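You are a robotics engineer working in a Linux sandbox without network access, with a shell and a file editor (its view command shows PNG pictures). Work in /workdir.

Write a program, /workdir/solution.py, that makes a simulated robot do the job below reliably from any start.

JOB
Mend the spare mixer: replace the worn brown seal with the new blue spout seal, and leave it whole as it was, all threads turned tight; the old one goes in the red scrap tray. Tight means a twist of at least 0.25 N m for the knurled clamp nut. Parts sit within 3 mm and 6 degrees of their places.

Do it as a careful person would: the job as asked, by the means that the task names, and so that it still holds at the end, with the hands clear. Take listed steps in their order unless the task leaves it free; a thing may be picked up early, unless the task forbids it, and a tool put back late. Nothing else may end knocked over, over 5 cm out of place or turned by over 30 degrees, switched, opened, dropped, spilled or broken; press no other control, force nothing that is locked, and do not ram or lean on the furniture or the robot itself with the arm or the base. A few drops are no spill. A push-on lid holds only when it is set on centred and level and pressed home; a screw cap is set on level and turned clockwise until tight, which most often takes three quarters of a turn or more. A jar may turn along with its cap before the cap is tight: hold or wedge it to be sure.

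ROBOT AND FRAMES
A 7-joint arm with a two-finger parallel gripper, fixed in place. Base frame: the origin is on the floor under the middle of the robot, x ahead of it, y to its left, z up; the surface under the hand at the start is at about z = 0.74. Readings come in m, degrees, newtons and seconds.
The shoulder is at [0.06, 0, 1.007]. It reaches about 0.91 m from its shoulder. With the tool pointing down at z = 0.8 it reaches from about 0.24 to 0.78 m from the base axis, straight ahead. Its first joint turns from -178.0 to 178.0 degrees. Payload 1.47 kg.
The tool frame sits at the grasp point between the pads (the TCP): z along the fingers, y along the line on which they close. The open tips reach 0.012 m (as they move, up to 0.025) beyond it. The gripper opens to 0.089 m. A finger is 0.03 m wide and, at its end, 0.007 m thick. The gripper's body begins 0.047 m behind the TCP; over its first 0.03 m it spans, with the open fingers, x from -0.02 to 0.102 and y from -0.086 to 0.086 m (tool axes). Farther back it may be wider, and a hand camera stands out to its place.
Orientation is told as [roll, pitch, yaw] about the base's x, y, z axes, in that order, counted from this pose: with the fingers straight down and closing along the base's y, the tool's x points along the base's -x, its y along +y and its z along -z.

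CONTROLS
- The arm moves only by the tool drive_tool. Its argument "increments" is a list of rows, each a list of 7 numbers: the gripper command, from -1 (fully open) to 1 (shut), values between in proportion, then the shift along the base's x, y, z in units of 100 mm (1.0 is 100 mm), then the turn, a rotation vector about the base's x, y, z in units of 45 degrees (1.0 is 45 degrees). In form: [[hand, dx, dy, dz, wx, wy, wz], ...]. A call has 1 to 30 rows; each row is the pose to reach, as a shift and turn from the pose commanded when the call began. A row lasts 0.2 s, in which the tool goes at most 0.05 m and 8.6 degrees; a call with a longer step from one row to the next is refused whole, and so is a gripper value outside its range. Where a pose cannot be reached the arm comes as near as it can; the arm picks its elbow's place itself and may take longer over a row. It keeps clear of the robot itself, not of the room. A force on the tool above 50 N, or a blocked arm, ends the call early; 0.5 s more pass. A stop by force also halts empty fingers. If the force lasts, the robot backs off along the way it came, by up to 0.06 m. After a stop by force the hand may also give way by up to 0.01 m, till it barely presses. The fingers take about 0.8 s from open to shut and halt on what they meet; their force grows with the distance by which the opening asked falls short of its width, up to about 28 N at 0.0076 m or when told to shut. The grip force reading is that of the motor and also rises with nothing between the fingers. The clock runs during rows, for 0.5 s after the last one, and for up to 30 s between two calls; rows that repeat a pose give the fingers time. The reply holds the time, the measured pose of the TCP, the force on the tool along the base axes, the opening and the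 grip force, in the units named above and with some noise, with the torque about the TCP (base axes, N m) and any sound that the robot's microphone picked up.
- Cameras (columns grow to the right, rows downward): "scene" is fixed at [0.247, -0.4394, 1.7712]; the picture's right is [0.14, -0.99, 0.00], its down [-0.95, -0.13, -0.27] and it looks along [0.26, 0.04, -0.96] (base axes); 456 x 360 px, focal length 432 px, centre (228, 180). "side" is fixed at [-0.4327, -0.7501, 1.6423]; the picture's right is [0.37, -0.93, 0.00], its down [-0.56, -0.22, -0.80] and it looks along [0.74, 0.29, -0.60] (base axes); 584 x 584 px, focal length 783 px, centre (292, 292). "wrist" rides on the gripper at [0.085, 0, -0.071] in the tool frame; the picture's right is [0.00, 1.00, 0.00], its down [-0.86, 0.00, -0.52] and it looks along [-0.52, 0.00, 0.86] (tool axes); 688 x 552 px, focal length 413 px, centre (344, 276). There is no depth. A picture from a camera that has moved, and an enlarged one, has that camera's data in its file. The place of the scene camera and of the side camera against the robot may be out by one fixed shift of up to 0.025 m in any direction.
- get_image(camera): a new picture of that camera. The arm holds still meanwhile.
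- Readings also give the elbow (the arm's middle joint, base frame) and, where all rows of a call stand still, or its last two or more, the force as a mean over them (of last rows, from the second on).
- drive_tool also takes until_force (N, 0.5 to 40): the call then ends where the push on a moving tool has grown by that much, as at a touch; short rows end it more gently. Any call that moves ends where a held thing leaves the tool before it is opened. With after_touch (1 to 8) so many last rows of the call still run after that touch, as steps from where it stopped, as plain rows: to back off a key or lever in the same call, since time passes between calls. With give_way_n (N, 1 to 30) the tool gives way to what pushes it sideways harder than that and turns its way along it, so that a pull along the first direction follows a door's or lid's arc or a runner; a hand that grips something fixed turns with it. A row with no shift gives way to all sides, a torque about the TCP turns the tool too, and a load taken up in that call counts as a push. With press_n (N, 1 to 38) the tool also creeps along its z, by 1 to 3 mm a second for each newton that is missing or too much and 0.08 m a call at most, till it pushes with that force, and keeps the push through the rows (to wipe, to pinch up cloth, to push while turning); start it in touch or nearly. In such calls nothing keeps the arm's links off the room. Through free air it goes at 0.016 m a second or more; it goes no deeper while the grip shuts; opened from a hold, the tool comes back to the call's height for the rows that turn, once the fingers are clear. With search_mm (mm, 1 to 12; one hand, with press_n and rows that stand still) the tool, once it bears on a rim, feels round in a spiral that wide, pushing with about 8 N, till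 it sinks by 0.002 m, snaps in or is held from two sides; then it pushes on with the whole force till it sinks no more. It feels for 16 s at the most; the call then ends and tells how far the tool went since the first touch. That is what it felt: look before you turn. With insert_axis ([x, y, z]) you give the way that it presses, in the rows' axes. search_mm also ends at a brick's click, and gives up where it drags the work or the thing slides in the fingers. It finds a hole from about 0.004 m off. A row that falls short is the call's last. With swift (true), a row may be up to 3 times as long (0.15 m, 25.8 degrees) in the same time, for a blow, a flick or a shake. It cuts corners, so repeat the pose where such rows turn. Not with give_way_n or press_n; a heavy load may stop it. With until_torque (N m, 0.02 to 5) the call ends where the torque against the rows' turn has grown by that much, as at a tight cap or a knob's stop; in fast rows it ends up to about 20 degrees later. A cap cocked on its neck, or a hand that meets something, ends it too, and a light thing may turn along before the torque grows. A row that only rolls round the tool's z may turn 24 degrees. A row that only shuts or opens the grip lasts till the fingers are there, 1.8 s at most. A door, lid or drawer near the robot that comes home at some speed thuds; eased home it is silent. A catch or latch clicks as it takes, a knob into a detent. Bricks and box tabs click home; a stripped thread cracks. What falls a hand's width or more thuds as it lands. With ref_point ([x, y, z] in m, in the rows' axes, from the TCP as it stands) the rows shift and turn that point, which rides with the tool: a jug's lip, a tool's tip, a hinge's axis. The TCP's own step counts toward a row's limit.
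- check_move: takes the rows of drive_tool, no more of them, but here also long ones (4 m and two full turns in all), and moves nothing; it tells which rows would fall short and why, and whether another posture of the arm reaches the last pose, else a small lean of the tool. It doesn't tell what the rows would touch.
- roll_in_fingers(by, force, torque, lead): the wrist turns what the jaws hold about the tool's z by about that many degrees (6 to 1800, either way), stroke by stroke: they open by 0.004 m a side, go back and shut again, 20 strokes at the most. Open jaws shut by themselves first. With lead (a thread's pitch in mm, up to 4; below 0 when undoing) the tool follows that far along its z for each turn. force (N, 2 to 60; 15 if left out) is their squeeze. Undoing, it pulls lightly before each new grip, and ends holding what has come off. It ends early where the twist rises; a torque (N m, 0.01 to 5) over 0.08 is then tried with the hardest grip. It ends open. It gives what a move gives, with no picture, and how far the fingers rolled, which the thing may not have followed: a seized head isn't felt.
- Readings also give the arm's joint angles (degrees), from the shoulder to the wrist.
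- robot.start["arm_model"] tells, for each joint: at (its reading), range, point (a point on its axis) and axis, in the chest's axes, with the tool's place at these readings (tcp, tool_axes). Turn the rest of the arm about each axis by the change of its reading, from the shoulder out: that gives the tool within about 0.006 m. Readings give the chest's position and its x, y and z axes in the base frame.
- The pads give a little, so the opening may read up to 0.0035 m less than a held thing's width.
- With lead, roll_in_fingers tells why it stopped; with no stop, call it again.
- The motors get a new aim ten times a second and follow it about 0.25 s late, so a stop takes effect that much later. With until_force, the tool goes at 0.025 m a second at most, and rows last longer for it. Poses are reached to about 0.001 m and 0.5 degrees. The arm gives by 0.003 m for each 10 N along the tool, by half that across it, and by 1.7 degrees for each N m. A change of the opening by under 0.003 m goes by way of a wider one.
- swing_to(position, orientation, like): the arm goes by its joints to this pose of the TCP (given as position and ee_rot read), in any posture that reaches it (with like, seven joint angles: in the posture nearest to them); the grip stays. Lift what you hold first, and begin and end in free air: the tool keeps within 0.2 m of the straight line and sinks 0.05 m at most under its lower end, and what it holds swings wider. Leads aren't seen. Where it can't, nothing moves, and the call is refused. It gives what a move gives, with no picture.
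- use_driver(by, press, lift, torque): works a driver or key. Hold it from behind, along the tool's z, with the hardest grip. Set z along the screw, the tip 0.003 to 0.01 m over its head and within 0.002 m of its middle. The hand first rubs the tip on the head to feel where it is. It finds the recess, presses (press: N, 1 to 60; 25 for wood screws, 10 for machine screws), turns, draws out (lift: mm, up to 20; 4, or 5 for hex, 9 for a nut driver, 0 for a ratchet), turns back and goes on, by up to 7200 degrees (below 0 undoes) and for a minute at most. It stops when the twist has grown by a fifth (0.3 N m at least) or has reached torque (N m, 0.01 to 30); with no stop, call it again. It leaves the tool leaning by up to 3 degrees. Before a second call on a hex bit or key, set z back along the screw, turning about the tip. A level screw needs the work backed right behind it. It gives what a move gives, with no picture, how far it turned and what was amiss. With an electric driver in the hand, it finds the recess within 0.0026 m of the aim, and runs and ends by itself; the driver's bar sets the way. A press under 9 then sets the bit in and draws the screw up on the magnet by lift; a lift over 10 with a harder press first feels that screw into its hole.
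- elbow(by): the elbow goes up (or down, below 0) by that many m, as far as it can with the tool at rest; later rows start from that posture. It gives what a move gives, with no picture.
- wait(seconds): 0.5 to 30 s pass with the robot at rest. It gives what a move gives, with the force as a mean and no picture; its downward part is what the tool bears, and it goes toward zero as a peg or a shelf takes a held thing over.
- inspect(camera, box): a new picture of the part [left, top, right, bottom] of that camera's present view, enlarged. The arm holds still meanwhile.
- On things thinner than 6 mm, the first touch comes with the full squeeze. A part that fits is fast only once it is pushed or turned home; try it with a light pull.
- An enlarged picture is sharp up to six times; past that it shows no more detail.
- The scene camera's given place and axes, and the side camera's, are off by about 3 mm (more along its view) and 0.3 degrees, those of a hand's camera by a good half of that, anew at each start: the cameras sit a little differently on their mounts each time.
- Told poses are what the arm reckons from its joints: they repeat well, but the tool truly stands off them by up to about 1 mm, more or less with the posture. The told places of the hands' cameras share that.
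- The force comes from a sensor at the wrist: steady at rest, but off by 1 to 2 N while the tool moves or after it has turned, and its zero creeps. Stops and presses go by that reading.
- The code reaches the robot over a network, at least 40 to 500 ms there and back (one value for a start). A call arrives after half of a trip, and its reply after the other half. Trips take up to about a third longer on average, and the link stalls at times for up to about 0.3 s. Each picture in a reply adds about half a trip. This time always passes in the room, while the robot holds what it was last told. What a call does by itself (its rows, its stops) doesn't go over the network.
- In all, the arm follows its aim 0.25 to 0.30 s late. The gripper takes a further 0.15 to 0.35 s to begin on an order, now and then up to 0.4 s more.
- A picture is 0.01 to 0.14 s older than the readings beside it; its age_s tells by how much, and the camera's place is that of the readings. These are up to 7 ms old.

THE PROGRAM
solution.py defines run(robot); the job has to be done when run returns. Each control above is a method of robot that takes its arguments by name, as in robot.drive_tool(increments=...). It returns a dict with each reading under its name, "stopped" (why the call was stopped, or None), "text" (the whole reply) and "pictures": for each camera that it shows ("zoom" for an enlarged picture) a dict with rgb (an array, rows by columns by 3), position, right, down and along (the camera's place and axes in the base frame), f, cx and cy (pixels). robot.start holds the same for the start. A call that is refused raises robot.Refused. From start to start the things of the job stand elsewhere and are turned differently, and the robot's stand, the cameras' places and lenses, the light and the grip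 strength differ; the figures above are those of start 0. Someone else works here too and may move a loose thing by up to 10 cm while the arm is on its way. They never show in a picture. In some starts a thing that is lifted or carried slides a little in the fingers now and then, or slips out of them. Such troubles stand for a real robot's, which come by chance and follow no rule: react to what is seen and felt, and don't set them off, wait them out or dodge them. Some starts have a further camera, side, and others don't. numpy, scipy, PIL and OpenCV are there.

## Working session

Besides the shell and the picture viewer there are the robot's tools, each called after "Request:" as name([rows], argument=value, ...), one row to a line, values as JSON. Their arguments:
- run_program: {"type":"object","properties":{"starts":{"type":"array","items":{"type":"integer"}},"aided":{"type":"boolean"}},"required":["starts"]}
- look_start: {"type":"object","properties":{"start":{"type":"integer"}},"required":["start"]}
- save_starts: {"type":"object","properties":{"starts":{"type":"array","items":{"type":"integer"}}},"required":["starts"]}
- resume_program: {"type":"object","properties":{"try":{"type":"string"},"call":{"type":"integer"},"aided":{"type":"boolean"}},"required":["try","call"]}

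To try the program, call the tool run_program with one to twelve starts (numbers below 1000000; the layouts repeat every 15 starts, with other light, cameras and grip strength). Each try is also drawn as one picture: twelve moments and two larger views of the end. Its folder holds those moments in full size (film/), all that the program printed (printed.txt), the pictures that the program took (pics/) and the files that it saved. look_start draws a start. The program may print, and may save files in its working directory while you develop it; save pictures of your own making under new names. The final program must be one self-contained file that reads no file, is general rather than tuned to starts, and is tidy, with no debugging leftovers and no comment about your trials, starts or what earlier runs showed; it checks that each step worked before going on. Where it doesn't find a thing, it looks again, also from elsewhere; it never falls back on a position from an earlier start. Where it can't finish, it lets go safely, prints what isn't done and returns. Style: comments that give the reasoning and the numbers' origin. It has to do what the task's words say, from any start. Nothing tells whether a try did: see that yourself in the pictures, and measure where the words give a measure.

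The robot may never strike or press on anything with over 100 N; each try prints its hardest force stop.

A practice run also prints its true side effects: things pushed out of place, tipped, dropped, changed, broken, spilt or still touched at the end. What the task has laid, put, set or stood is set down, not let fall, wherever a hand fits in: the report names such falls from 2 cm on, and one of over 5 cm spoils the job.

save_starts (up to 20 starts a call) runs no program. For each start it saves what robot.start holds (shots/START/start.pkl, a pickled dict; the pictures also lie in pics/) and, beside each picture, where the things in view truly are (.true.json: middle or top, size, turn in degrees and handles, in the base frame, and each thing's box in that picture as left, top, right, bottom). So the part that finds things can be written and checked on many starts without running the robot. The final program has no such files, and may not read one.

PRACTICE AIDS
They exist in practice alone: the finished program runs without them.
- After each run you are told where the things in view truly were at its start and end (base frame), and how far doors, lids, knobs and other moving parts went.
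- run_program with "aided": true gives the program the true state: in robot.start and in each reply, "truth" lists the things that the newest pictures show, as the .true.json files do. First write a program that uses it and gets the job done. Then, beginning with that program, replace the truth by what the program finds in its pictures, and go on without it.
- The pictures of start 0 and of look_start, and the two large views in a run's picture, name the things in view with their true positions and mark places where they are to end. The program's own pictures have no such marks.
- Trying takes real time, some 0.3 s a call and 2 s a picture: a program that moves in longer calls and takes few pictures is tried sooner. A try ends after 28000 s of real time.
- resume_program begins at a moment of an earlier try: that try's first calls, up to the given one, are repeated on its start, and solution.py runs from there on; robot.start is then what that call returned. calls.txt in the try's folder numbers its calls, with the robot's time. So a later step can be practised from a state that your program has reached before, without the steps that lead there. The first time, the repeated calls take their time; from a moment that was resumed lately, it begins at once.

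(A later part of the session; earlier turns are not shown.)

```bash
cd /workdir && cat src/20_shapes.py src/30_vision.py
```

```text
# ---------------------------------------------------------------- shapes

def along_line(a, b, spacing):
    """Points on a straight edge, each with the edge's direction."""
    length = np.linalg.norm(b - a)
    n = int(length / spacing)
    return np.hstack([a + np.outer((np.arange(n) + 0.5) / max(n, 1), b - a), np.tile((b - a) / length, (n, 1))])


class Lathe:
    """A solid of revolution. `section` is its outline, (r, z) in mm, anticlockwise; `sharp` lists the corners
    that show as an edge from any side; the others show only where they are its skyline."""

    def __init__(self, section, sharp=(), place=frame()):
        self.section, self.sharp, self.place = np.array(section) / 1000.0, sharp, place

    def contains(self, points):
        p = local(self.place, points)
        r, z = np.hypot(p[..., 0], p[..., 1]), p[..., 2]
        inside = np.zeros(r.shape, bool)
        for (r0, z0), (r1, z1) in zip(self.section, np.roll(self.section, -1, 0)):
            if z0 != z1:
                inside ^= ((z0 > z) != (z1 > z)) & (r < r0 + (z - z0) * (r1 - r0) / (z1 - z0))
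        return inside

    def edges(self, eye):
        eye, found = local(self.place, eye), []
        sides = np.roll(self.section, -1, 0) - self.section
        for i, (r, z) in enumerate(self.section):
            angle = np.linspace(0, 2 * np.pi, int(2 * np.pi * r / 0.002), endpoint=False)
            c, s = np.cos(angle), np.sin(angle)
            faces = [dz * (eye[0] * c + eye[1] * s - r) > dr * (eye[2] - z) for dr, dz in (sides[i - 1], sides[i])]
            shows = faces[0] | faces[1] if i in self.sharp else faces[0] ^ faces[1]
            found.append(np.stack([r * c, r * s, 0 * c + z, -s, c, 0 * c], 1)[shows])
            dr, dz = sides[i]
            reach, need = dz * np.hypot(eye[0], eye[1]), dz * r + dr * (eye[2] - z)
            if abs(need) < reach:                  # the sight grazes this cone along two lines
                for sign in (-1, 1):
                    out = toward(bearing(eye) + sign * np.degrees(np.arccos(need / reach)))
                    found.append(along_line(out * r + UP * z, out * (r + dr) + UP * (z + dz), 0.002))
        return np.vstack(found)


class Slab:
    """A box that hangs from its top face, whose four edges show; sizes in mm."""

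    def __init__(self, length, width, depth, place, spacing=0.003):
        self.half, self.place, self.spacing = np.array([length, width, depth]) / 2000.0, place, spacing

    def contains(self, points):
        return (np.abs(local(self.place, points) + UP * self.half[2]) < self.half).all(-1)

    def edges(self, eye):
        corners = self.half * np.array([[1, 1, 0], [-1, 1, 0], [-1, -1, 0], [1, -1, 0]])
        return np.vstack([along_line(corners[i - 1], corners[i], self.spacing) for i in range(4)])


def band(outer, height):
    """A ring that fits over the post; its bore is chamfered."""
    return Lathe([(21.5, 0), (outer, 0), (outer, height), (21.5, height), (20.6, height - 1), (20.6, 1)], (2, 3))


def placed(shape, place):
    """A shape, which is a list of solids, moved to a place."""
    solids = [copy.copy(solid) for solid in shape]
    for solid in solids:
        solid.place = place @ solid.place
    return solids


def hidden(shape, points, eye):
    """Which points the shape hides from the eye."""
    sight = (eye - points) / np.linalg.norm(eye - points, axis=1, keepdims=True)
    steps = points[:, None] + sight[:, None] * np.geomspace(0.0007, 0.14, 46)[:, None]
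    return np.any([np.zeros(len(points), bool)] + [solid.contains(steps).any(1) for solid in shape], 0)


def outline(shape, place, eye):
    """The points on a shape's edges that show from `eye`, and the edges' directions there."""
    shape = placed(shape, place)
    edges = [(solid.place, solid.edges(eye)) for solid in shape]
    points = np.vstack([carried(own, e[:, :3]) for own, e in edges])
    ways = np.vstack([e[:, 3:] @ own[:3, :3].T for own, e in edges])
    shows = ~hidden(shape, points, eye)
    return points[shows], ways[shows]


def filling(shape, spacing):
    """A grid of points inside the shape."""
    grid = np.mgrid[-0.06:0.17:spacing, -0.06:0.061:spacing, 0.001:0.17:spacing].reshape(3, -1).T
    return grid[np.any([solid.contains(grid) for solid in shape], 0)]


# Sizes as measured on the mixer. Origin: on the axis at the part's foot; x runs toward the spout.
SEAL = [band(25, 6)]
RING = [band(24.45, 5)]
NUT = [Lathe([(20.5, 0), (23.05, 0), (23.85, 0.8), (24, 22.5), (23, 23.5), (9.7, 23.5), (9.2, 23), (9.2, 12),
              (20.5, 12)], (4, 5))]
DOME = [Lathe([(25, 0), (27.5, 0), (27.5, 16.5), (25.5, 21), (18, 23.8), (10.5, 24.3), (10.5, 17.8), (25, 17.8)], (5,))]
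HANDLE = [Lathe([(0, 0), (19, 0), (20, 1), (20, 18.3), (18.7, 20.8), (12, 24), (0, 24)], (3,)),
          Slab(69.4, 15, 5, frame([0.051, 0, 0.0267], pitch=-11.7)),
          *[Lathe([(0, 0), (2.5, 0), (2.5, 0.2), (0, 0.2)], (2,), frame([0.004, y, 0.024])) for y in (-0.004, 0.004)]]
SPOUT = [band(24.45, 40.8),
         Lathe([(0, 0), (10.5, 0), (10.5, 125), (0, 125)], (), frame([0.024, 0, 0.0187], pitch=74.3))]
TRAY = [Slab(110, 110, 22, frame(UP * 0.022))]
PLATE = [Slab(120, 100, 35, frame(UP * 0.035))]
POST = [Lathe([(14, 70), (20, 70), (20, 132.2), (19.35, 132.9), (18.35, 134), (14, 134)], (3, 4, 5))]
BODY = [Lathe([(0, 35), (24.5, 35), (24.5, 70), (0, 70)])]
CARTRIDGE = [Lathe([(0, 120), (12.5, 120), (12.5, 141.6), (8.5, 141.6), (8.5, 151), (7.5, 152), (0, 152)], (2, 3, 5)),
             Slab(9, 9, 16, frame(UP * 0.168), 0.0006)]


# ---------------------------------------------------------------- fitting shapes to pictures

def sample(image, uv):
    uv = uv.astype(np.float32)
    return cv2.remap(image, uv[..., 0], uv[..., 1], cv2.INTER_LINEAR)


class View:
    """A picture of the hand camera, with the tool's placement and opening at that moment.
    `mount` is the camera's offset from its told place, in the tool's axes."""

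    def __init__(self, picture, tool, gap, mount, shrink=1):
        self.rgb = cv2.resize(np.float32(picture["rgb"]), None, fx=1 / shrink, fy=1 / shrink,
                              interpolation=cv2.INTER_AREA)
        self.tool, self.gap = tool, gap
        self.eye = np.array(picture["position"]) + tool[:3, :3] @ mount
        self.axes = np.array([picture["right"], picture["down"], picture["along"]])
        self.f, self.centre = picture["f"] / shrink, np.array([picture["cx"], picture["cy"]]) / shrink - 0.5
        # The square root evens out the grain and lifts the contrast between dark colours.
        tone = cv2.GaussianBlur(np.sqrt(self.rgb + 4.0), (0, 0), 0.8)
        self.slopes = [cv2.Sobel(tone, cv2.CV_32F, *d, scale=1 / 8) for d in ((1, 0), (0, 1))]
        self.rough = View(picture, tool, gap, mount, 2 * shrink) if self.f > 650 else None

    def pixels(self, points):
        p = (points - self.eye) @ self.axes.T
        return self.centre + self.f * p[..., :2] / np.maximum(p[..., 2:], 1e-3)

    def shows(self, points):
        """Which points lie in the picture and not behind a finger."""
        uv = self.pixels(points)
        shows = ((uv > 2) & (uv < np.array(self.rgb.shape[1::-1]) - 3)).all(-1)
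        eye, p = local(self.tool, self.eye), local(self.tool, points)
        for x in (-0.016, -0.008, 0.0, 0.008, 0.016):          # slices through the fingers, which are 30 mm wide
            share = (eye[0] - x) / np.maximum(eye[0] - p[..., 0], 1e-6)
            out = np.abs(eye[1] + share * (p[..., 1] - eye[1])) - self.gap / 2
            back = tip(self.gap) + 0.002 - (eye[2] + share * (p[..., 2] - eye[2]))
            shows &= ~((share < 1) & (back > 0) & (out > -0.001) & (out < np.maximum(0.013, 1.5 * back - 0.035)))
        return shows

    def colour(self, points):
        """The median colour at those of the points that show."""
        points = points[self.shows(points)]
        return np.median(sample(self.rgb, self.pixels(points)[None])[0], 0) + 1 if len(points) else np.ones(3)

    def busy(self, points):
        """Which of a grid of points have an edge on them; the bare bench and soft shadows stay under 0.2."""
        slope = np.sqrt(sum((cv2.GaussianBlur(s, (0, 0), 1.0) ** 2).sum(2) for s in self.slopes))
        return sample(cv2.medianBlur(slope, 3), self.pixels(points)) > 0.22


def edges_across(view, uv, normals, reach):
    """For every pixel on the line across each outline point: where on that line the nearest edge of the right
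    direction lies, and how clear it is (0 to 1)."""
    t = np.arange(-reach, reach + 1.0)
    gx, gy = (sample(g, uv[:, None] + normals[:, None] * t[:, None]) for g in view.slopes)
    nx, ny = normals[:, :1, None], normals[:, 1:, None]
    across, lengthwise = np.linalg.norm(gx * nx + gy * ny, axis=2), np.linalg.norm(gy * nx - gx * ny, axis=2)
    before, after = np.roll(across, 1, 1), np.roll(across, -1, 1)
    clear = across ** 2 / (across ** 2 + 0.15 ** 2) * np.exp(-(2.5 * lengthwise / (across + 1e-6)) ** 2)
    peak = (across > before) & (across >= after) & (clear > 0.15)
    peak[:, [0, -1]] = False
    where = t + 0.5 * (after - before) / np.maximum(2 * across - before - after, 1e-6)
    nearest = ndimage.distance_transform_edt(~peak, (1e4, 1), return_distances=False, return_indices=True)[1]
    return np.take_along_axis(where * peak, nearest, 1), np.take_along_axis(clear * peak, nearest, 1)


def freedom(shift, turn, axes=frame()):
    """How far a thing may be off: mm along and degrees about the given axes, as columns of small moves."""
    spread = np.concatenate([np.array(shift) / 1000.0, np.radians(turn)])
    return (np.kron(np.eye(2), axes[:3, :3]) * spread)[:, spread > 0]


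def nudged(place, move):
    place = place.copy()
    place[:3, :3] = Rotation.from_rotvec(move[3:]).as_matrix() @ place[:3, :3]
    place[:3, 3] += move[:3]
    return place


def snap(view, shape, place, free, starts, drawn, cover=()):
    """From each start (in units of `free`), pull the outline onto the picture's edges by robust least squares.
    `drawn` is how far `place` is from the guess already. Gives the moves and their scores, best first."""
    points, ways = outline(shape, place, view.eye)
    shows = view.shows(points) & ~hidden(cover, points, view.eye)
    if shows.sum() < max(0.4 * len(points), 20):
        return starts[:1], np.zeros(1)
    points, ways = points[shows], ways[shows]
    uv = view.pixels(points)
    normals = (view.pixels(points + 1e-4 * ways) - uv)[:, ::-1] * [1, -1]
    normals /= np.linalg.norm(normals, axis=1, keepdims=True)
    rates = np.stack([((view.pixels(points + 0.01 * (m[:3] + np.cross(m[3:], points - place[:3, 3]))) - uv)
                       * normals).sum(1) / 0.01 for m in free.T], 1)
    reach = int(min(np.abs(starts @ rates.T).max(), 120)) + 8
    where, clear = edges_across(view, uv, normals, reach)
    rows, moves, n = np.arange(len(uv)), starts.copy(), free.shape[1]
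    squares = (rates[:, :, None] * rates[:, None, :]).reshape(len(uv), -1)
    for blur in (6.0, 4.0, 3.0, 2.0, 1.5, 1.2, 1.0, 1.0, 1.0)[4 * (len(starts) == 1):]:
        t = moves @ rates.T
        at = np.clip(np.rint(t).astype(int) + reach, 0, 2 * reach)
        miss = where[rows, at] - t
        weight = clear[rows, at] * np.exp(-0.5 * (miss / blur) ** 2)
        normal = (weight @ squares).reshape(-1, n, n) + 8.0 * np.eye(n)       # the guess pulls like 8 points
        moves += np.linalg.solve(normal, ((weight * miss) @ rates - 8.0 * (moves + drawn))[..., None])[..., 0]
    scores = weight.mean(1) - 0.002 * ((moves + drawn) ** 2).sum(1)
    order = np.argsort(-scores)
    return moves[order], scores[order]


def fit(view, shape, guess, free, tries=200, cover=()):
    """The placement near `guess` whose outline lies best on the picture's edges, and its score: about the share of
    the outline that does. `cover` is what may hide it. An enlarged picture is first fitted at the plain size."""
    n = free.shape[1]
    starts = np.random.default_rng(0).normal(size=(tries, n)) * np.linspace(0, 1.2, tries)[:, None] ** 0.5
    if view.rough:
        place, score = fit(view.rough, shape, guess, free, tries, cover)
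        moves, _ = snap(view, shape, place, free, 0.15 * starts[:40], np.zeros(n), cover)
        return nudged(place, free @ moves[0]), score
    moves, _ = snap(view, shape, guess, free, starts, np.zeros(n), cover)
    best = (guess, 0.0)
    for _ in range(tries // 50):                   # the rates hold only near the guess: redo the best few in place
        move = moves[0]
        moves = moves[np.linalg.norm(moves - move, axis=1) > 0.4]
        for share, count in ((0.5, 40), (0.2, 15), (0.0, 1)):
            more, scores = snap(view, shape, nudged(guess, free @ move), free, starts[:count] * share, move, cover)
            move = move + more[0]
        if scores[0] > best[1]:
            best = (nudged(guess, free @ move), float(scores[0]))
        if not len(moves):
            break
    return best


def best_of(fits):
    return max(fits, key=lambda found: found[1], default=(None, 0.0))


def hunt(view, shape, rest, centre, half, turns, keep):
    """The `keep` likeliest placements of a shape that lies as `rest` does, within `half` of `centre` and turned by
    any of `turns`. A 4 mm grid of them is scored by how well the picture's edges run along the outline."""
    gx, gy = view.slopes
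    xx, yy, xy = (cv2.GaussianBlur(m.sum(2), (0, 0), 2.0) for m in (gx * gx, gy * gy, gx * gy))
    grain = np.dstack([xx - yy, 2 * xy]) / (xx + yy + 0.02)[..., None]
    line = np.arange(-half, half + 0.001, 0.004)
    grid = np.stack([*np.meshgrid(line, line), np.zeros((len(line),) * 2)], -1).reshape(-1, 3)
    scores, places = [], [frame(at_height(centre, 0), turn) @ rest for turn in turns]
    for place in places:
        points, ways = (a[::len(a) // 60 + 1] for a in outline(shape, place, view.eye))
        way = view.pixels(points + 1e-4 * ways) - view.pixels(points)
        angle = np.float32(2 * np.arctan2(way[:, 0], -way[:, 1]))
        x, y, z = np.float32(view.axes @ grid.T)[..., None] + np.float32(view.axes @ (points - view.eye).T)[:, None]
        z = np.maximum(z, 1e-3) / np.float32(view.f)
        seen = cv2.remap(grain, x / z + float(view.centre[0]), y / z + float(view.centre[1]), cv2.INTER_NEAREST)
        scores.append((seen[..., 0] @ np.cos(angle) + seen[..., 1] @ np.sin(angle)) / len(points))
    scores = np.reshape(scores, (len(places), len(line), len(line)))
    scores[scores < ndimage.maximum_filter(scores, (3, 5, 5))] = -1
    peaks = [divmod(i, len(grid)) for i in np.argsort(-scores, None)[:keep]]
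    return [frame(grid[j]) @ places[i] for i, j in peaks]
```

```bash
cd /workdir && sed -n 1,290p src/40_job.py
```

```text
# ---------------------------------------------------------------- the things

TABLE = 0.74
STEM_TOP = 0.168                                   # heights on the mixer count from the table
POST_TOP = 0.134
PITCH, THREAD_TURNS = 0.0015, 4                    # the nut's thread
TWIST = 0.45                                       # N m: well over the 0.25 asked, under the 0.6 where the pads slip
SQUEEZE = 0.009                                    # gives the full grip, yet empty fingers stay off the loose stem
PLAY = 0.016                                       # the fingers come and go this much wider than the part
SEEN = 0.36                                        # a fit's score is over 0.4 on the thing, under 0.3 beside it

# Colours: ranges of red/green and blue/green, with the grey bench as white.
GREY = ((0.8, 1.2), (0.85, 1.25))
BRASS = ((1.1, 1.6), (0.0, 0.6))
BROWN = ((1.2, 1.7), (0.6, 0.92))
BLUE = ((0.0, 0.72), (1.55, 9.0))
RED = ((1.5, 9.0), (0.8, 1.2))


class Thing:
    """Something to be found on the bench. `rests`: the ways it can lie; `turns`: the turns that look different."""

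    def __init__(self, name, shape, colour, rests=(frame(),), turns=(0,), spacing=0.003):
        self.name, self.shape, self.colour, self.rests, self.turns = name, shape, colour, rests, turns
        self.body = filling(shape, spacing)
        self.place = None                          # where it was last seen or put

    def points(self, place=None):
        return carried(self.place if place is None else place, self.body)


class Part(Thing):
    """A part of the mixer: `seat` is the height of its foot there, `width` the opening that holds it, and `hold`
    the tool's pose in the part's own frame."""

    def __init__(self, name, shape, colour, seat, width, hold, **lying):
        super().__init__(name, shape, colour, **lying)
        self.seat, self.width, self.hold, self.lean = seat, width, tool_frame(hold), hold[4]
        self.height = shape[0].section[:, 1].max()
        self.round = len(self.turns) == 1
        self.mounted = False


def by_corner(z):
    """The hold on a seal. Its seat is deeper under the stem's top than the fingers are long, so the hand leans by
    45 degrees and pinches it with the pads' lower corners, which end `z` over its foot."""
    leaning = pose([0, 0, z], 180, 45)
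    return shifted(leaning, -tool_frame(leaning)[:3, :3] @ [-0.015, 0, tip(0.05)])


def mixer_parts():
    """From the top down, and last the new seal. The fingertips end just over the part below."""
    flat = [frame(UP * z) for z in (0.002, 0.016)]             # on the bench or in the tray; on the board's rails
    return [Part("handle", HANDLE, GREY, 0.154, 0.040, pose([0, 0, 0.027], 180), turns=range(0, 360, 6)),
            Part("dome cover", DOME, GREY, 0.128, 0.055, pose([0, 0, 0.025], 180)),
            Part("clamp nut", NUT, BRASS, 0.122, 0.048, pose([0, 0, 0.027], 180)),
            Part("slide ring", RING, GREY, 0.117, 0.049, pose([0, 0, 0.0238], 180)),
            # Held by its hub the spout swings down, so it is held by the tube. It lies on hub and nozzle.
            Part("spout", SPOUT, GREY, 0.076, 0.021, pose([0.048, 0, 0.039], 180), turns=range(0, 360, 4),
                 rests=[frame(UP * 0.0043, pitch=10)]),
            Part("brown seal", SEAL, BROWN, 0.070, 0.050, by_corner(-0.0005), rests=flat),
            Part("blue seal", SEAL, BLUE, 0.070, 0.050, by_corner(-0.003), rests=flat)]


def hand_room(tool, gap, points):
    """The least distance from the points to the hand, taken as boxes: fingers, knuckles, body with camera."""
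    p = local(tool, points)
    p[:, 1] = np.abs(p[:, 1])
    boxes = [([-0.015, gap / 2, -0.017], [0.015, gap / 2 + 0.011, tip(gap)]),
             ([-0.018, gap / 2, -0.047], [0.018, gap / 2 + 0.042, -0.017]),
             ([-0.060, 0.0, -0.250], [0.102, 0.086, -0.047])]
    return min(np.linalg.norm(np.maximum(np.maximum(low - p, p - high), 0), axis=1).min() for low, high in boxes)


def pad_corners(gap):
    return np.array([[x, y, tip(gap)] for x in (-0.015, 0.015) for y in (-gap / 2, gap / 2)])


# ---------------------------------------------------------------- the job

class Job:
    def __init__(self, robot):
        self.robot, self.arm = robot, Arm(robot)
        self.parts = mixer_parts()
        self.handle, self.dome, self.nut, self.ring, self.spout, self.old, self.new = self.parts
        self.tray = Thing("scrap tray", TRAY, RED, turns=range(0, 90, 6), spacing=0.005)
        self.mixer = Thing("mixer", PLATE + BODY + POST + CARTRIDGE, GREY, spacing=0.004)
        self.held, self.in_hand = None, None       # the part in the fingers, and its placement in the tool's frame
        self.mount = np.zeros(3)
        self.first = View(robot.start["pictures"]["wrist"], tool_frame(self.arm.at), OPEN, self.mount)
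        self.white = self.heading = self.stem = self.spots = self.elbow_room = None

    # ------------------------------------------------------------ moving and looking

    def around(self, *but):
        """Points in everything whose place is known."""
        things = [t for t in (self.mixer, self.tray, *self.parts) if t.place is not None and t not in but]
        return np.vstack([t.points() for t in things] + [np.zeros((1, 3))])

    def go(self, goal):
        """Up, across and down, no higher than it takes to pass over everything."""
        arm, points = self.arm, self.around(self.held)
        load = carried(self.in_hand, self.held.body[::5]) if self.held else pad_corners(arm.gap)
        tree = cKDTree(points)

        def passes(q):
            tool = tool_frame(q)
            below = carried(tool, load)            # nothing loose on the bench is 0.07 m tall
            return (below[:, 2].min() > TABLE + 0.07 and hand_room(tool, arm.gap, points) > 0.012
                    and tree.query(below, distance_upper_bound=0.012)[0].min() > 0.012)

        for z in np.arange(min(arm.aim[2], goal[2], 1.0), 1.04, 0.015):
            a, b = (raised_to(q, max(q[2], z)) for q in (arm.aim, goal))
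            if all(map(passes, between(a, b, 0.02))):
                break
        arm.move(a, b, goal, rest=2)

    def look(self, point=None, half=0.0):
        """A picture of the hand camera; given a point, an enlarged one of what lies within `half` of it."""
        tool = tool_frame(self.arm.at)
        if point is None:
            picture = self.robot.get_image(camera="wrist")["pictures"]["wrist"]
        else:                                      # the camera rides on the tool, so the first view tells the pixels
            point = carried(self.first.tool, local(tool, point))
            uv, r = self.first.pixels(point), self.first.f * half / np.linalg.norm(point - self.first.eye)
            box = np.clip([uv - r, uv + r], 0, self.first.rgb.shape[1::-1])
            picture = self.robot.inspect(camera="wrist", box=[int(x) for x in box.ravel()])["pictures"]["zoom"]
        return View(picture, tool, self.arm.gap, self.mount)

    def vantage(self, spot, height):
        """The pose from which the camera, which is tipped by 31 degrees, looks down on a spot from that height.
        It stays where the arm reaches easily, and looks on from there."""
        back = stretch(spot) - np.clip(stretch(spot), 0.38, 0.70)
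        q = pose(at_height(spot - back * toward(outward(spot)), TABLE + height), outward(spot),
                 31 + np.degrees(np.arctan2(back, height)))
        q = shifted(q, -tool_frame(q)[:3, :3] @ local(self.first.tool, self.first.eye))
        while hand_room(tool_frame(q), self.arm.gap, self.around(self.held)) < 0.035:
            q = shifted(q, UP * 0.01)
        return q

    def look_down(self, spot, height):
        if not self.held:
            self.arm.set_gap(OPEN)
        self.go(self.vantage(spot, height))
        return self.look()

    def on_axis(self, height):
        return self.mixer.place @ frame(UP * height)

    def over_mixer(self, height, turn=0.0):
        self.arm.set_gap(OPEN)
        self.go(pose(self.on_axis(height)[:3, 3], self.heading + turn))

    # ------------------------------------------------------------ finding things

    def find_mixer(self):
        """Look along the bench, first where the scene camera is aimed."""
        whole = self.mixer.shape + [s for p in self.parts[:5] for s in placed(p.shape, frame(UP * p.seat))]
        scene = self.robot.start["pictures"]["scene"]
        eye, along = np.array(scene["position"]), np.array(scene["along"])
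        ahead = outward(eye + along * (TABLE - eye[2]) / along[2])
        for i, (side, reach) in enumerate([(0, 0.62), (0, 0.74), (30, 0.62), (-30, 0.62), (60, 0.62), (-60, 0.62)]):
            spot = [0.06, 0, TABLE] + reach * toward(ahead + side)
            if i == 0:
                self.arm.swing(self.vantage(spot, 0.47))
            view = self.look_down(spot, 0.47)
            guesses = hunt(view, whole, frame(UP * TABLE), spot, 0.22, range(0, 360, 6), 6)
            place, score = best_of(fit(view, whole, g, freedom([3, 3, 0], [0, 0, 3]), 60) for g in guesses)
            if score > 0.3 and self.survey_mixer(place):
                self.white = np.median(view.rgb.reshape(-1, 3), 0)
                for thing in (self.new, self.tray):
                    thing.place = self.search(view, thing, place[:3, 3], 0.33)
                return
        raise Trouble("the mixer was not found")

    def set_mixer(self, place):
        self.mixer.place = place
        self.heading = bearing(place[:, 0]) + 180.0            # the camera rides on the side away from the spout
        for part in self.parts:
            if part.mounted:
                part.place = self.on_axis(part.seat)

    def survey_mixer(self, guess):
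        """Look closely from two opposite sides. The camera's own offset turns with the hand and the mixer does not,
        which tells the two apart."""
        for part in self.parts[:6]:
            part.mounted = True
        self.set_mixer(guess)
        top = HANDLE + placed(DOME, frame(UP * (self.dome.seat - self.handle.seat)))
        fits = []
        for turn in (180, 0):
            self.over_mixer(0.22, turn)
            view = self.look()
            place, score = fit(view, top, self.handle.place, freedom([3, 3, 2], [0, 0, 1]))
            if score < SEEN:
                return False
            fits.append(place[:3, 3])
        middle = at_height(np.mean(fits, 0), TABLE + self.handle.seat)
        self.mount = self.mount + view.tool[:3, :3].T @ (middle - at_height(fits[1], np.mean(fits, 0)[2]))
        plate, _ = fit(view, PLATE, guess, freedom([3, 3, 2], [0, 0, 1]))
        self.set_mixer(frame(at_height(middle, TABLE), bearing(plate[:, 0])))
        return True

    def survey_bench(self):
        """Map the bare bench between the robot and the mixer: for each spot, how far it is from any edge."""
        near = np.sign(local(self.mixer.place, [0, 0, 0])[1])
        view = self.look_down(carried(self.mixer.place, [0.06, 0.22 * near, 0]), 0.45)
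        u, v = np.mgrid[-0.25:0.38:0.004, 0.0:0.33:0.004]
        self.spots = carried(self.mixer.place, np.dstack([u, near * v, 0 * u]))
        bare = view.shows(self.spots) & ~view.busy(self.spots)
        room = 0.004 * ndimage.distance_transform_edt(np.pad(bare, 1))[1:-1, 1:-1]
        patches, count = ndimage.label(room > 0.02)
        if not count:
            raise Trouble("there is no room on the bench for the parts")
        self.elbow_room = room * (patches == 1 + np.argmax(np.bincount(patches.ravel())[1:]))

    def looks_right(self, view, thing, place):
        r, g, b = view.colour(thing.points(place)[::3]) / self.white
        return all(low < x < high for x, (low, high) in zip((r / g, b / g), thing.colour))

    def search(self, view, thing, spot, half):
        """The thing's placement on the bench within `half` of the spot, if this view shows it."""
        free = freedom([2.5, 2.5, 1 + 2 * (len(thing.rests) > 1)], [0, 0, 3 * (len(thing.turns) > 1)])
        fits = []
        for rest in thing.rests:
            guesses = hunt(view, thing.shape, frame(UP * TABLE) @ rest, spot, half, thing.turns, 40)
            guesses = [g for g in guesses if self.looks_right(view, thing, g)][:5]
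            fits += [fit(view, thing.shape, g, free, 60) for g in guesses]
        fits = [f for f in fits if f[1] > SEEN and not self.mistaken(view, thing, *f)]
        return best_of(fits)[0]

    def mistaken(self, view, thing, place, score):
        """Chrome parts look alike: is this fit on the mixer, or on another part that still lies there?"""
        for other in (self.mixer, *self.parts):
            if other in (thing, self.held) or other.place is None or other.colour != thing.colour:
                continue
            tree = cKDTree(view.pixels(other.points()))
            if np.mean(tree.query(view.pixels(thing.points(place)[::5]))[0] < 4) > 0.5:
                if other is self.mixer or other.mounted:
                    return True
                if fit(view, other.shape, other.place, freedom([3, 3, 1], [0, 0, 2]), 60)[1] > score - 0.1:
                    return True
        return False

    def find(self, thing):
        """Look where the thing was, then ever farther round the mixer. Gives a close view of it."""
        rounds = [(u, v) for u in (-0.2, 0.2, 0.0) for v in (0.02, -0.2)] + [(-0.4, -0.1), (0.4, -0.1), (0.0, 0.15)]
        spots = [(carried(self.mixer.place, [u, v, 0]), 0.40) for u, v in rounds]
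        if thing.place is not None:
            last = thing.points().mean(0)
            spots = [(last, 0.23), (last, 0.40)] + sorted(spots, key=lambda s: apart(s[0], last))
        for spot, height in spots:
            view = self.look_down(spot, height)
            place = self.search(view, thing, spot, 0.6 * height)
            if place is not None and (height > 0.3 or apart(thing.points(place).mean(0), spot) > 0.03):
                spot = thing.points(place).mean(0)
                view = self.look_down(spot, 0.23)
                place = self.search(view, thing, spot, 0.14)
            if place is not None:
                thing.place = place
                return view
        raise Trouble(f"the {thing.name} was not found")

    def look_in_hand(self):
        """Measure how the held part sits in the fingers; it may have slid and tipped between the pads."""
        part = self.held
        self.check_grip(part)
        guess = tool_frame(self.arm.at) @ self.in_hand
        view = self.look(carried(guess, UP * part.height / 2), 0.042)
        place, score = fit(view, part.shape, guess, freedom([3, 1, 5], [2, 8, 2 * (not part.round)], view.tool), 300)
        if score < SEEN:
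            raise Trouble("it could not be made out in the fingers")
        self.in_hand = np.linalg.inv(view.tool) @ place
        return view

    # ------------------------------------------------------------ picking up and setting down

    def check_grip(self, part):
        if abs(self.arm.gap - part.width) > 0.004:             # the pads give by up to 3.5 mm
            raise Trouble("it is not in the fingers")

    def facing(self, part, place, tool, heading=None):
        """The tool's pose, given in the part's frame, for a part at `place`. A round part may be turned, which
        brings the camera to `heading`; by default to the side that is used at the mixer."""
        q = pose_of(place @ tool)
        if not part.round:
            return q
        if heading is None:
```

```bash
cd /workdir && sed -n 291,530p src/40_job.py; cat src/dev.py src/devrun.py mk.sh ed.py
```

```text
            heading = outward(place[:3, 3]) if part.lean else self.heading
        return pose_of(place @ frame(yaw=heading + 180.0 - q[5]) @ tool)

    def carrying(self, place):
        """The tool's pose that brings the held part to a place."""
        return self.facing(self.held, place, np.linalg.inv(self.in_hand))

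    def choose_grip(self, part, view):
        """The hold with the most room for the fingers, by what is known to lie round it and what the view shows."""
        usual = self.facing(part, part.place, part.hold)
        if part.round:
            goals = [self.facing(part, part.place, part.hold, usual[5] - 180 + turn) for turn in range(0, 360, 15)]
        else:
            goals = [usual, pose_of(part.place @ part.hold @ frame(yaw=180))]
        gap, points = part.width + PLAY, self.around(part)
        x, y = np.mgrid[-0.016:0.017:0.002, gap / 2:gap / 2 + 0.011:0.002]
        if part.lean:
            x = x / 4 - 0.012
        feet = np.dstack([np.tile(x, 2), np.hstack([y, -y]), np.tile(0 * x + tip(gap), 2)])

        def cost(q):
            room = min(hand_room(tool_frame(shifted(q, UP * z)), gap, points) for z in (0, 0.04, 0.08))
            return (3 * view.busy(carried(tool_frame(q), feet)).mean() + 1000 * max(0.005 - room, 0)
                    + abs(wrap(q[5] - usual[5])) / 180 + max(abs(wrap(q[5] - 180 - outward(q))) - 140, 0) / 10)

        for goal in sorted(goals, key=cost)[:8]:
            if self.arm.reaches(raised_to(goal, self.arm.aim[2]), goal):
                return goal
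        raise Trouble("it lies out of reach")

    def reach_for(self, part, goal, floor=False):
        """Bring the open fingers down round the part. With `floor`, feel for what it lies on."""
        arm, gap = self.arm, part.width + PLAY
        lengthen = (tip(part.width) - tip(gap)) * -tool_frame(goal)[2, 2]      # the tips go on down as they close
        arm.set_gap(gap)
        self.go(shifted(goal, UP * max(part.height + 0.008, (STEM_TOP + 0.008 - part.seat) * part.mounted)))
        if arm.feel(UP * (goal[2] - (lengthen + 0.002) * floor - arm.aim[2]), 4.0):
            if arm.at[2] > goal[2] + 0.004:
                raise Trouble("the fingers met something on the way down")
            goal = raised_to(goal, max(goal[2], arm.at[2] + lengthen - 0.0005))
        arm.move(goal, rest=1)

    def close_on(self, part):
        self.arm.grip(part.width - SQUEEZE)
        self.check_grip(part)
        self.held, self.in_hand = part, np.linalg.inv(part.hold)

    def lift(self, by):
        self.arm.move(shifted(self.arm.aim, UP * by), step=0.005)
        self.check_grip(self.held)

    def pick(self, part):
        if part.mounted:
            self.reach_for(part, self.facing(part, part.place, part.hold))
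            if part is self.nut:
                self.unscrew()
            self.close_on(part)
            rise = TABLE + STEM_TOP + 0.012 - part.place[2, 3]
        else:
            self.reach_for(part, self.choose_grip(part, self.find(part)), floor=True)
            self.close_on(part)
            rise = 0.02
        part.mounted = False
        self.lift(rise)

    def let_go(self, rise):
        part, self.held = self.held, None
        part.place = tool_frame(self.arm.at) @ self.in_hand
        self.arm.grip(part.width + PLAY - 0.004)
        self.arm.move(shifted(self.arm.aim, UP * rise), step=0.015)

    def set_down(self, place):
        self.go(shifted(self.carrying(place), UP * 0.075))
        self.look_in_hand()
        goal = self.carrying(place)
        self.arm.move(shifted(goal, UP * 0.065), rest=1)
        self.arm.feel(-UP * 0.075, 3.0)
        if self.arm.at[2] > goal[2] + 0.008:
            self.elbow_room[apart(self.spots, place[:3, 3]) < 0.05] = 0
            raise Trouble("something was in the way under it")
        self.let_go(0.04)

    def park(self, part):
        """Lay the part on the bare bench as it sat on the mixer: with room all round, else as near as may be."""
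        others = cKDTree(self.around(part)[::7, :2])
        room = np.minimum(self.elbow_room, others.query(self.spots[..., :2])[0] - 0.015)
        length = int(np.ptp(part.body[:, 0]) / 0.004) - 9      # rows of the map under a lever or a tube
        room = np.min([np.roll(room, -i, 0) for i in range(length)], 0)
        merit = np.minimum(room, 0.065) - 0.03 * apart(self.spots, self.mixer.place[:3, 3])
        merit[(stretch(self.spots) < 0.33) | (stretch(self.spots) > 0.62) | (room < 0.035)] = -1
        if merit.max() == -1:
            raise Trouble("there is no room for it on the bench")
        spot = self.spots.reshape(-1, 3)[np.argmax(merit)]
        self.set_down(frame(spot, self.heading + 180) @ part.rests[0])

    def scrap(self, part):
        self.find(self.tray)
        self.set_down(frame(at_height(self.tray.place[:3, 3], TABLE + 0.004)))

    # ------------------------------------------------------------ the nut

    def stroke(self, by, **stops):
        """Take a new grip on the nut and turn it, following the thread; True if stopped. A stroke of up to
        270 degrees, half to either side of the last joint's middle, keeps off that joint's stops."""
        arm = self.arm
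        arm.grip(self.nut.width + 0.010)
        arm.aim = unwound(arm.aim)
        arm.spin(outward(arm.aim) + 180 - by / 2 - arm.aim[5], 23)
        arm.grip(self.nut.width - SQUEEZE)
        self.check_grip(self.nut)
        arm.ease()
        stopped = arm.spin(by, 15, PITCH * by / 360, **stops)
        arm.ease()
        return stopped

    def unscrew(self):
        """Half a turn more than the thread has, then a light pull to see that the nut is free."""
        strokes = round((TABLE + self.nut.seat + PITCH * (THREAD_TURNS + 0.5) - self.nut.place[2, 3]) / PITCH / 0.75)
        for done in range(1, 13):
            self.stroke(270)
            self.nut.place = frame(UP * PITCH * 0.75) @ self.nut.place
            if done >= strokes and not self.arm.feel(UP * 0.006, 8.0):
                return
        raise Trouble("it does not come off its thread")

    def screw_home(self):
        """Long strokes till just short of the seat; the last part with the twist watched."""
        arm = self.arm
        self.held, self.nut.mounted, self.nut.place = None, True, self.on_axis(self.nut.seat)
        arm.grip(self.nut.width + 0.010)
        arm.move(self.facing(self.nut, self.on_axis(self.nut.seat + PITCH * THREAD_TURNS), self.nut.hold))
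        any(self.stroke(-270, until_torque=0.2) for _ in range(5))
        tight = any("torque asked" in arm.roll(by=400, torque=twist, lead=1000 * PITCH)
                    for twist in (TWIST, TWIST, TWIST, 0.33, 0.33))
        arm.move(shifted(arm.aim, UP * 0.05))
        if not tight:
            raise Trouble("it did not get tight")

    # ------------------------------------------------------------ putting parts on

    def put_on(self, part):
        """Lower the held part over the stem and the post, upright and on the axis, till it is at its seat."""
        arm = self.arm
        height = part.seat + PITCH * THREAD_TURNS * (part is self.nut)
        above = STEM_TOP + 0.012 - height
        push = 12.0 if part in (self.dome, self.handle) else 5.0               # these two snap on at about 5 N
        seat = self.stem @ frame(UP * height) if part is self.handle else self.on_axis(height)
        self.go(shifted(self.carrying(seat), UP * (above + 0.012)))
        for dx, dy in [(0, 0), (0, 0), (1, 0), (-1, 0), (0, 1), (0, -1)]:
            view = self.look_in_hand()
            if part.lean:                          # the arm's error changes with its posture: see the post anew
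                seat = self.post_in(view) @ frame(UP * height)
            goal = shifted(self.carrying(seat), [0.001 * dx, 0.001 * dy, 0])
            arm.move(shifted(goal, UP * above), rest=2)
            arm.feel(-UP * (above + 0.001 * push), push)
            if arm.at[2] < goal[2] + (0.005 if part.lean else 0.003):         # a seal is held 3 mm up the pads
                break
            arm.move(raised_to(arm.aim, goal[2] + above + 0.005), step=0.005, rest=2)
        else:
            raise Trouble("it does not go down to its seat")
        if part is self.nut:
            self.screw_home()
        else:
            self.let_go(above)
        part.mounted, part.place = True, self.on_axis(part.seat)
        self.check_seat(part)

    def check_seat(self, part):
        self.over_mixer(0.22)
        view = self.look()
        cover = [s for t in (self.mixer, *self.parts) if t is not part and (t is self.mixer or t.mounted)
                 for s in placed(t.shape, t.place)]
        return fit(view, part.shape, self.on_axis(part.seat), freedom([1, 1, 3], [2, 2, 3 * (not part.round)]),
                   cover=cover)

    def post_in(self, view):
        """The mixer's placement by the top of its post."""
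        post, score = fit(view, POST, self.mixer.place, freedom([1.5, 1.5, 1], [0, 0, 0]),
                          cover=placed(CARTRIDGE, self.mixer.place))
        return frame(at_height(post[:3, 3], TABLE), self.heading + 180) if score > SEEN else self.mixer.place

    def sight_post(self):
        """With the post bare, fix its axis from the posture in which the parts go back on."""
        self.over_mixer(0.195)
        self.set_mixer(self.post_in(self.look(self.on_axis(POST_TOP)[:3, 3], 0.035)))

    def sight_stem(self):
        """The cartridge has play in the post and turns a little with the nut: see where its square stem ended."""
        self.over_mixer(0.195)
        view = self.look(self.on_axis(STEM_TOP - 0.008)[:3, 3], 0.025)
        stem, score = fit(view, CARTRIDGE[1:], self.mixer.place, freedom([0.7, 0.7, 0], [0, 0, 3]))
        self.stem = stem if score > SEEN else self.mixer.place

    # ------------------------------------------------------------ the whole

    def transfer(self, part, put):
        """Pick the part up and put it somewhere; when a step fails, find the part again and start over."""
        for _ in range(5):
            try:
                if not self.held:
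                    self.pick(part)
                return put(part)
            except Trouble as trouble:
                print(f"{part.name}: {trouble}")
                self.recover(part)
        raise Trouble(f"the {part.name} could not be moved")

    def recover(self, part):
        arm = self.arm
        arm.drive([arm.aim] * 3)
        if self.held and abs(arm.gap - part.width) > 0.004:
            self.held, part.place = None, frame(at_height(arm.at, TABLE))
        if not self.held:
            arm.grip(part.width + PLAY)
        arm.move(raised_to(arm.aim, max(arm.aim[2], TABLE + 0.22)), step=0.01)

    def run(self):
        self.find_mixer()
        for thing in (self.new, self.tray):        # nothing is taken apart unless these two are there
            if thing.place is None:
                self.find(thing)
        self.survey_bench()
        for part in self.parts[:5]:
            self.transfer(part, self.park)
        self.sight_post()
        self.transfer(self.old, self.scrap)
        for part in (self.new, self.spout, self.ring, self.nut):
            self.transfer(part, self.put_on)
        self.sight_stem()
        for part in (self.dome, self.handle):
            self.transfer(part, self.put_on)


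def run(robot):
    try:
        Job(robot).run()
    except Trouble as trouble:
        print(f"not done: {trouble}")
import pickle, time as _time, os
class Spy:
    """dev only: logs calls, saves pictures with truth"""
    def __init__(s,robot):
        s._r=robot; s.start=robot.start; s.Refused=robot.Refused; s.n=0; s.tag=''; s.last=robot.start; s.log=open('log.txt','w'); s.T={}; s.extra=dict
        s.upd(robot.start)
    def upd(s,r):
        for t in r.get('truth',[]) or []: s.T[t['name']]=t
    def say(s,*a):
        s.log.write('    '+' '.join(str(x) for x in a)+'\n'); s.log.flush()
    def __getattr__(s,name):
        f=getattr(s._r,name)
        def call(**kw):
            import sys
            fr=sys._getframe(1); st=[]
            while fr and len(st)<7: st.append(fr.f_code.co_name); fr=fr.f_back
            st=[x for x in st if x not in('drive','follow','<genexpr>','run','<module>','_run_code','_run_module_as_main','<lambda>','w','move','transfer')][:3]
            try: r=f(**kw)
            except s.Refused as e:
                s.say('REFUSED',name,e); raise
            s.n+=1; s.upd(r)
            if 'position' in r: s.last=r
            if name in('get_image','inspect'):
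                for k,p in r['pictures'].items():
                    p=dict(p); p['rgb']=cv2.imencode('.png',p['rgb'])[1]
                    pickle.dump(dict(tag=s.tag,cam=kw['camera'],pic=p,at=[*s.last['position'],*s.last['ee_rot']],gap=s.last['finger_gap'],truth=r.get('truth'),T=dict(s.T),**s.extra()),open(f'p{s.n:03d}_{s.tag}.pkl','wb'))
                s.log.write(f'{s.n} {name} {s.tag}\n')
            elif 'position' in r:
                known=('time','position','ee_rot','force','moment','finger_gap','finger_force','joint angles','elbow','joints allow','chest','mean force','stops so far')
                extra=[l.replace("the force on the tool changed by as much as was asked; the commanded pose now lies on the row's line, as far along as the tool got",'touch') for l in r['text'].split('\n') if not l.startswith(known)]
                s.log.write(f"{s.n} {'<'.join(st)} t{r['time']} {r['position']} {r['ee_rot']} F{r.get('mean force',r['force'])} M{r['moment']} g{r['finger_gap']}/{r['finger_force']} J3={r['joint angles'][2]} {extra or ''}\n".replace(', ',','))
            else: s.log.write(f"{s.n} {name} {r['text']!r}\n")
            s.log.flush()
            return r
        return call
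_run=run
def run(robot):
    import functools, traceback, builtins
    robot=Spy(robot); G=globals(); J=[]
    NM={'handle':('mixer handle',[0.033,0,0.017]),'dome cover':('dome cover',[0,0,0.012]),'clamp nut':('knurled clamp nut',[0,0,0.0117]),'slide ring':('slide ring',[0,0,0.0025]),'spout':('swivel spout',[0.070,0,0.0315]),'brown seal':('worn brown seal',[0,0,0.003]),'blue seal':('blue spout seal',[0,0,0.003]),'scrap tray':('red scrap tray',[0,0,0.011])}
    r1=lambda x:'['+' '.join('%.1f'%v for v in x)+']'
    def err(th,place):
        n,c=NM[th.name]; t=robot.T.get(n)
        if place is None: return 'None true %s'%(t and (t['centre'],t['tilt']),)
        s='at %s tilt %.1f yaw %.1f'%(np.round(place[:3,3],4).tolist(),tilt(place),bearing(place[:,0])+90)
        if t: s+=' ERR %s truetilt %s yaw %s'%(r1((carried(place,c)-t['centre'])*1000),t['tilt'],t['yaw'])
        return s
    G['print']=lambda *a:(robot.say('PRINT',*a),builtins.print(*a))
    f0=G['fit']; sc=[0]
    def f(*a,**k):
        r=f0(*a,**k); sc.append(r[1]); return r
    G['fit']=f
    def hook(name,after=None):
        if not hasattr(Job,name): return
        m=getattr(Job,name)
        def w(s,*a,**k):
            old=robot.tag; th=next((x for x in a if isinstance(x,Thing)),s.held)
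            if name not in('search',): robot.tag=name.replace('_','')+('-'+th.name.split()[0] if th else '')
            if name=='transfer': robot.say('=====',th.name,a[1].__name__)
            n=len(sc); robot.extra=lambda:dict(mount=s.mount,white=s.white,mixer=s.mixer.place,in_hand=s.in_hand,held=s.held and s.held.name,places={p.name:(p.place,p.mounted) for p in s.parts})
            try: r=m(s,*a,**k)
            except Trouble: robot.say('  !',name,'scores',np.round(sorted(sc[n:])[::-1][:3],2)); raise
            finally: robot.tag=old
            if after: robot.say(name.upper(),th.name if th else '',after(s,th,r),'sc %.2f'%max(sc[n:]+[0]))
            return r
        setattr(Job,name,w)
    def inh(s,th,r):
        D=th.hold@s.in_hand; d=s.in_hand[:3,3]-np.linalg.inv(th.hold)[:3,3]
        return 'd %s tip %s '%(r1(d*1000),r1(np.degrees(D[:2,2])))+err(th,tool_frame(s.arm.at)@s.in_hand).split('] ',1)[1]
    mix=lambda s,th,r:'%s %s H %.1f mount %s'%(r,np.round(s.mixer.place[:2,3],4),s.heading,r1(s.mount*1000))
    hook('find_mixer');hook('survey_mixer',mix);hook('sight_post',mix);hook('sight_stem',lambda s,th,r:'%s yaw %.1f true %s'%(r1(local(s.mixer.place,s.stem[:3,3])*1000),bearing(s.stem[:,0])+90,robot.T.get('mixer cartridge',{}).get('yaw')));hook('survey_bench');hook('find');hook('transfer')
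    hook('search',lambda s,th,r:err(th,r));hook('look_in_hand',inh);hook('check_seat',lambda s,th,r:err(th,r[0]) if r else '')
    hook('see_on_mixer',lambda s,th,r:err(th,r))
    if 'devsetup' in G: G['devsetup'](robot)
    t=_time.process_time()
    try: _run(robot)
    except Exception: robot.say('CRASH',traceback.format_exc()); raise
    robot.say('END cpu',round(_time.process_time()-t))
cat src/[0-9]*.py src/dev.py src/devrun.py "$@" > solution.py && python3 -c "
import solution; solution.mixer_parts()" && python3 -m pyflakes solution.py 2>/dev/null | head
def sub(f,*pairs):
    s=open(f).read()
    for a,b in zip(pairs[::2],pairs[1::2]):
        assert s.count(a)==1,(s.count(a),a)
        s=s.replace(a,b)
    open(f,'w').write(s)
def span(f,a,b,new):
    s=open(f).read(); assert s.count(a)==1,(s.count(a),a); i=s.index(a); j=s.index(b,i+len(a)) if b else len(s)
    open(f,'w').write(s[:i]+new+s[j:])
A,S,V,J='src/10_arm.py','src/20_shapes.py','src/30_vision.py','src/40_job.py'
```

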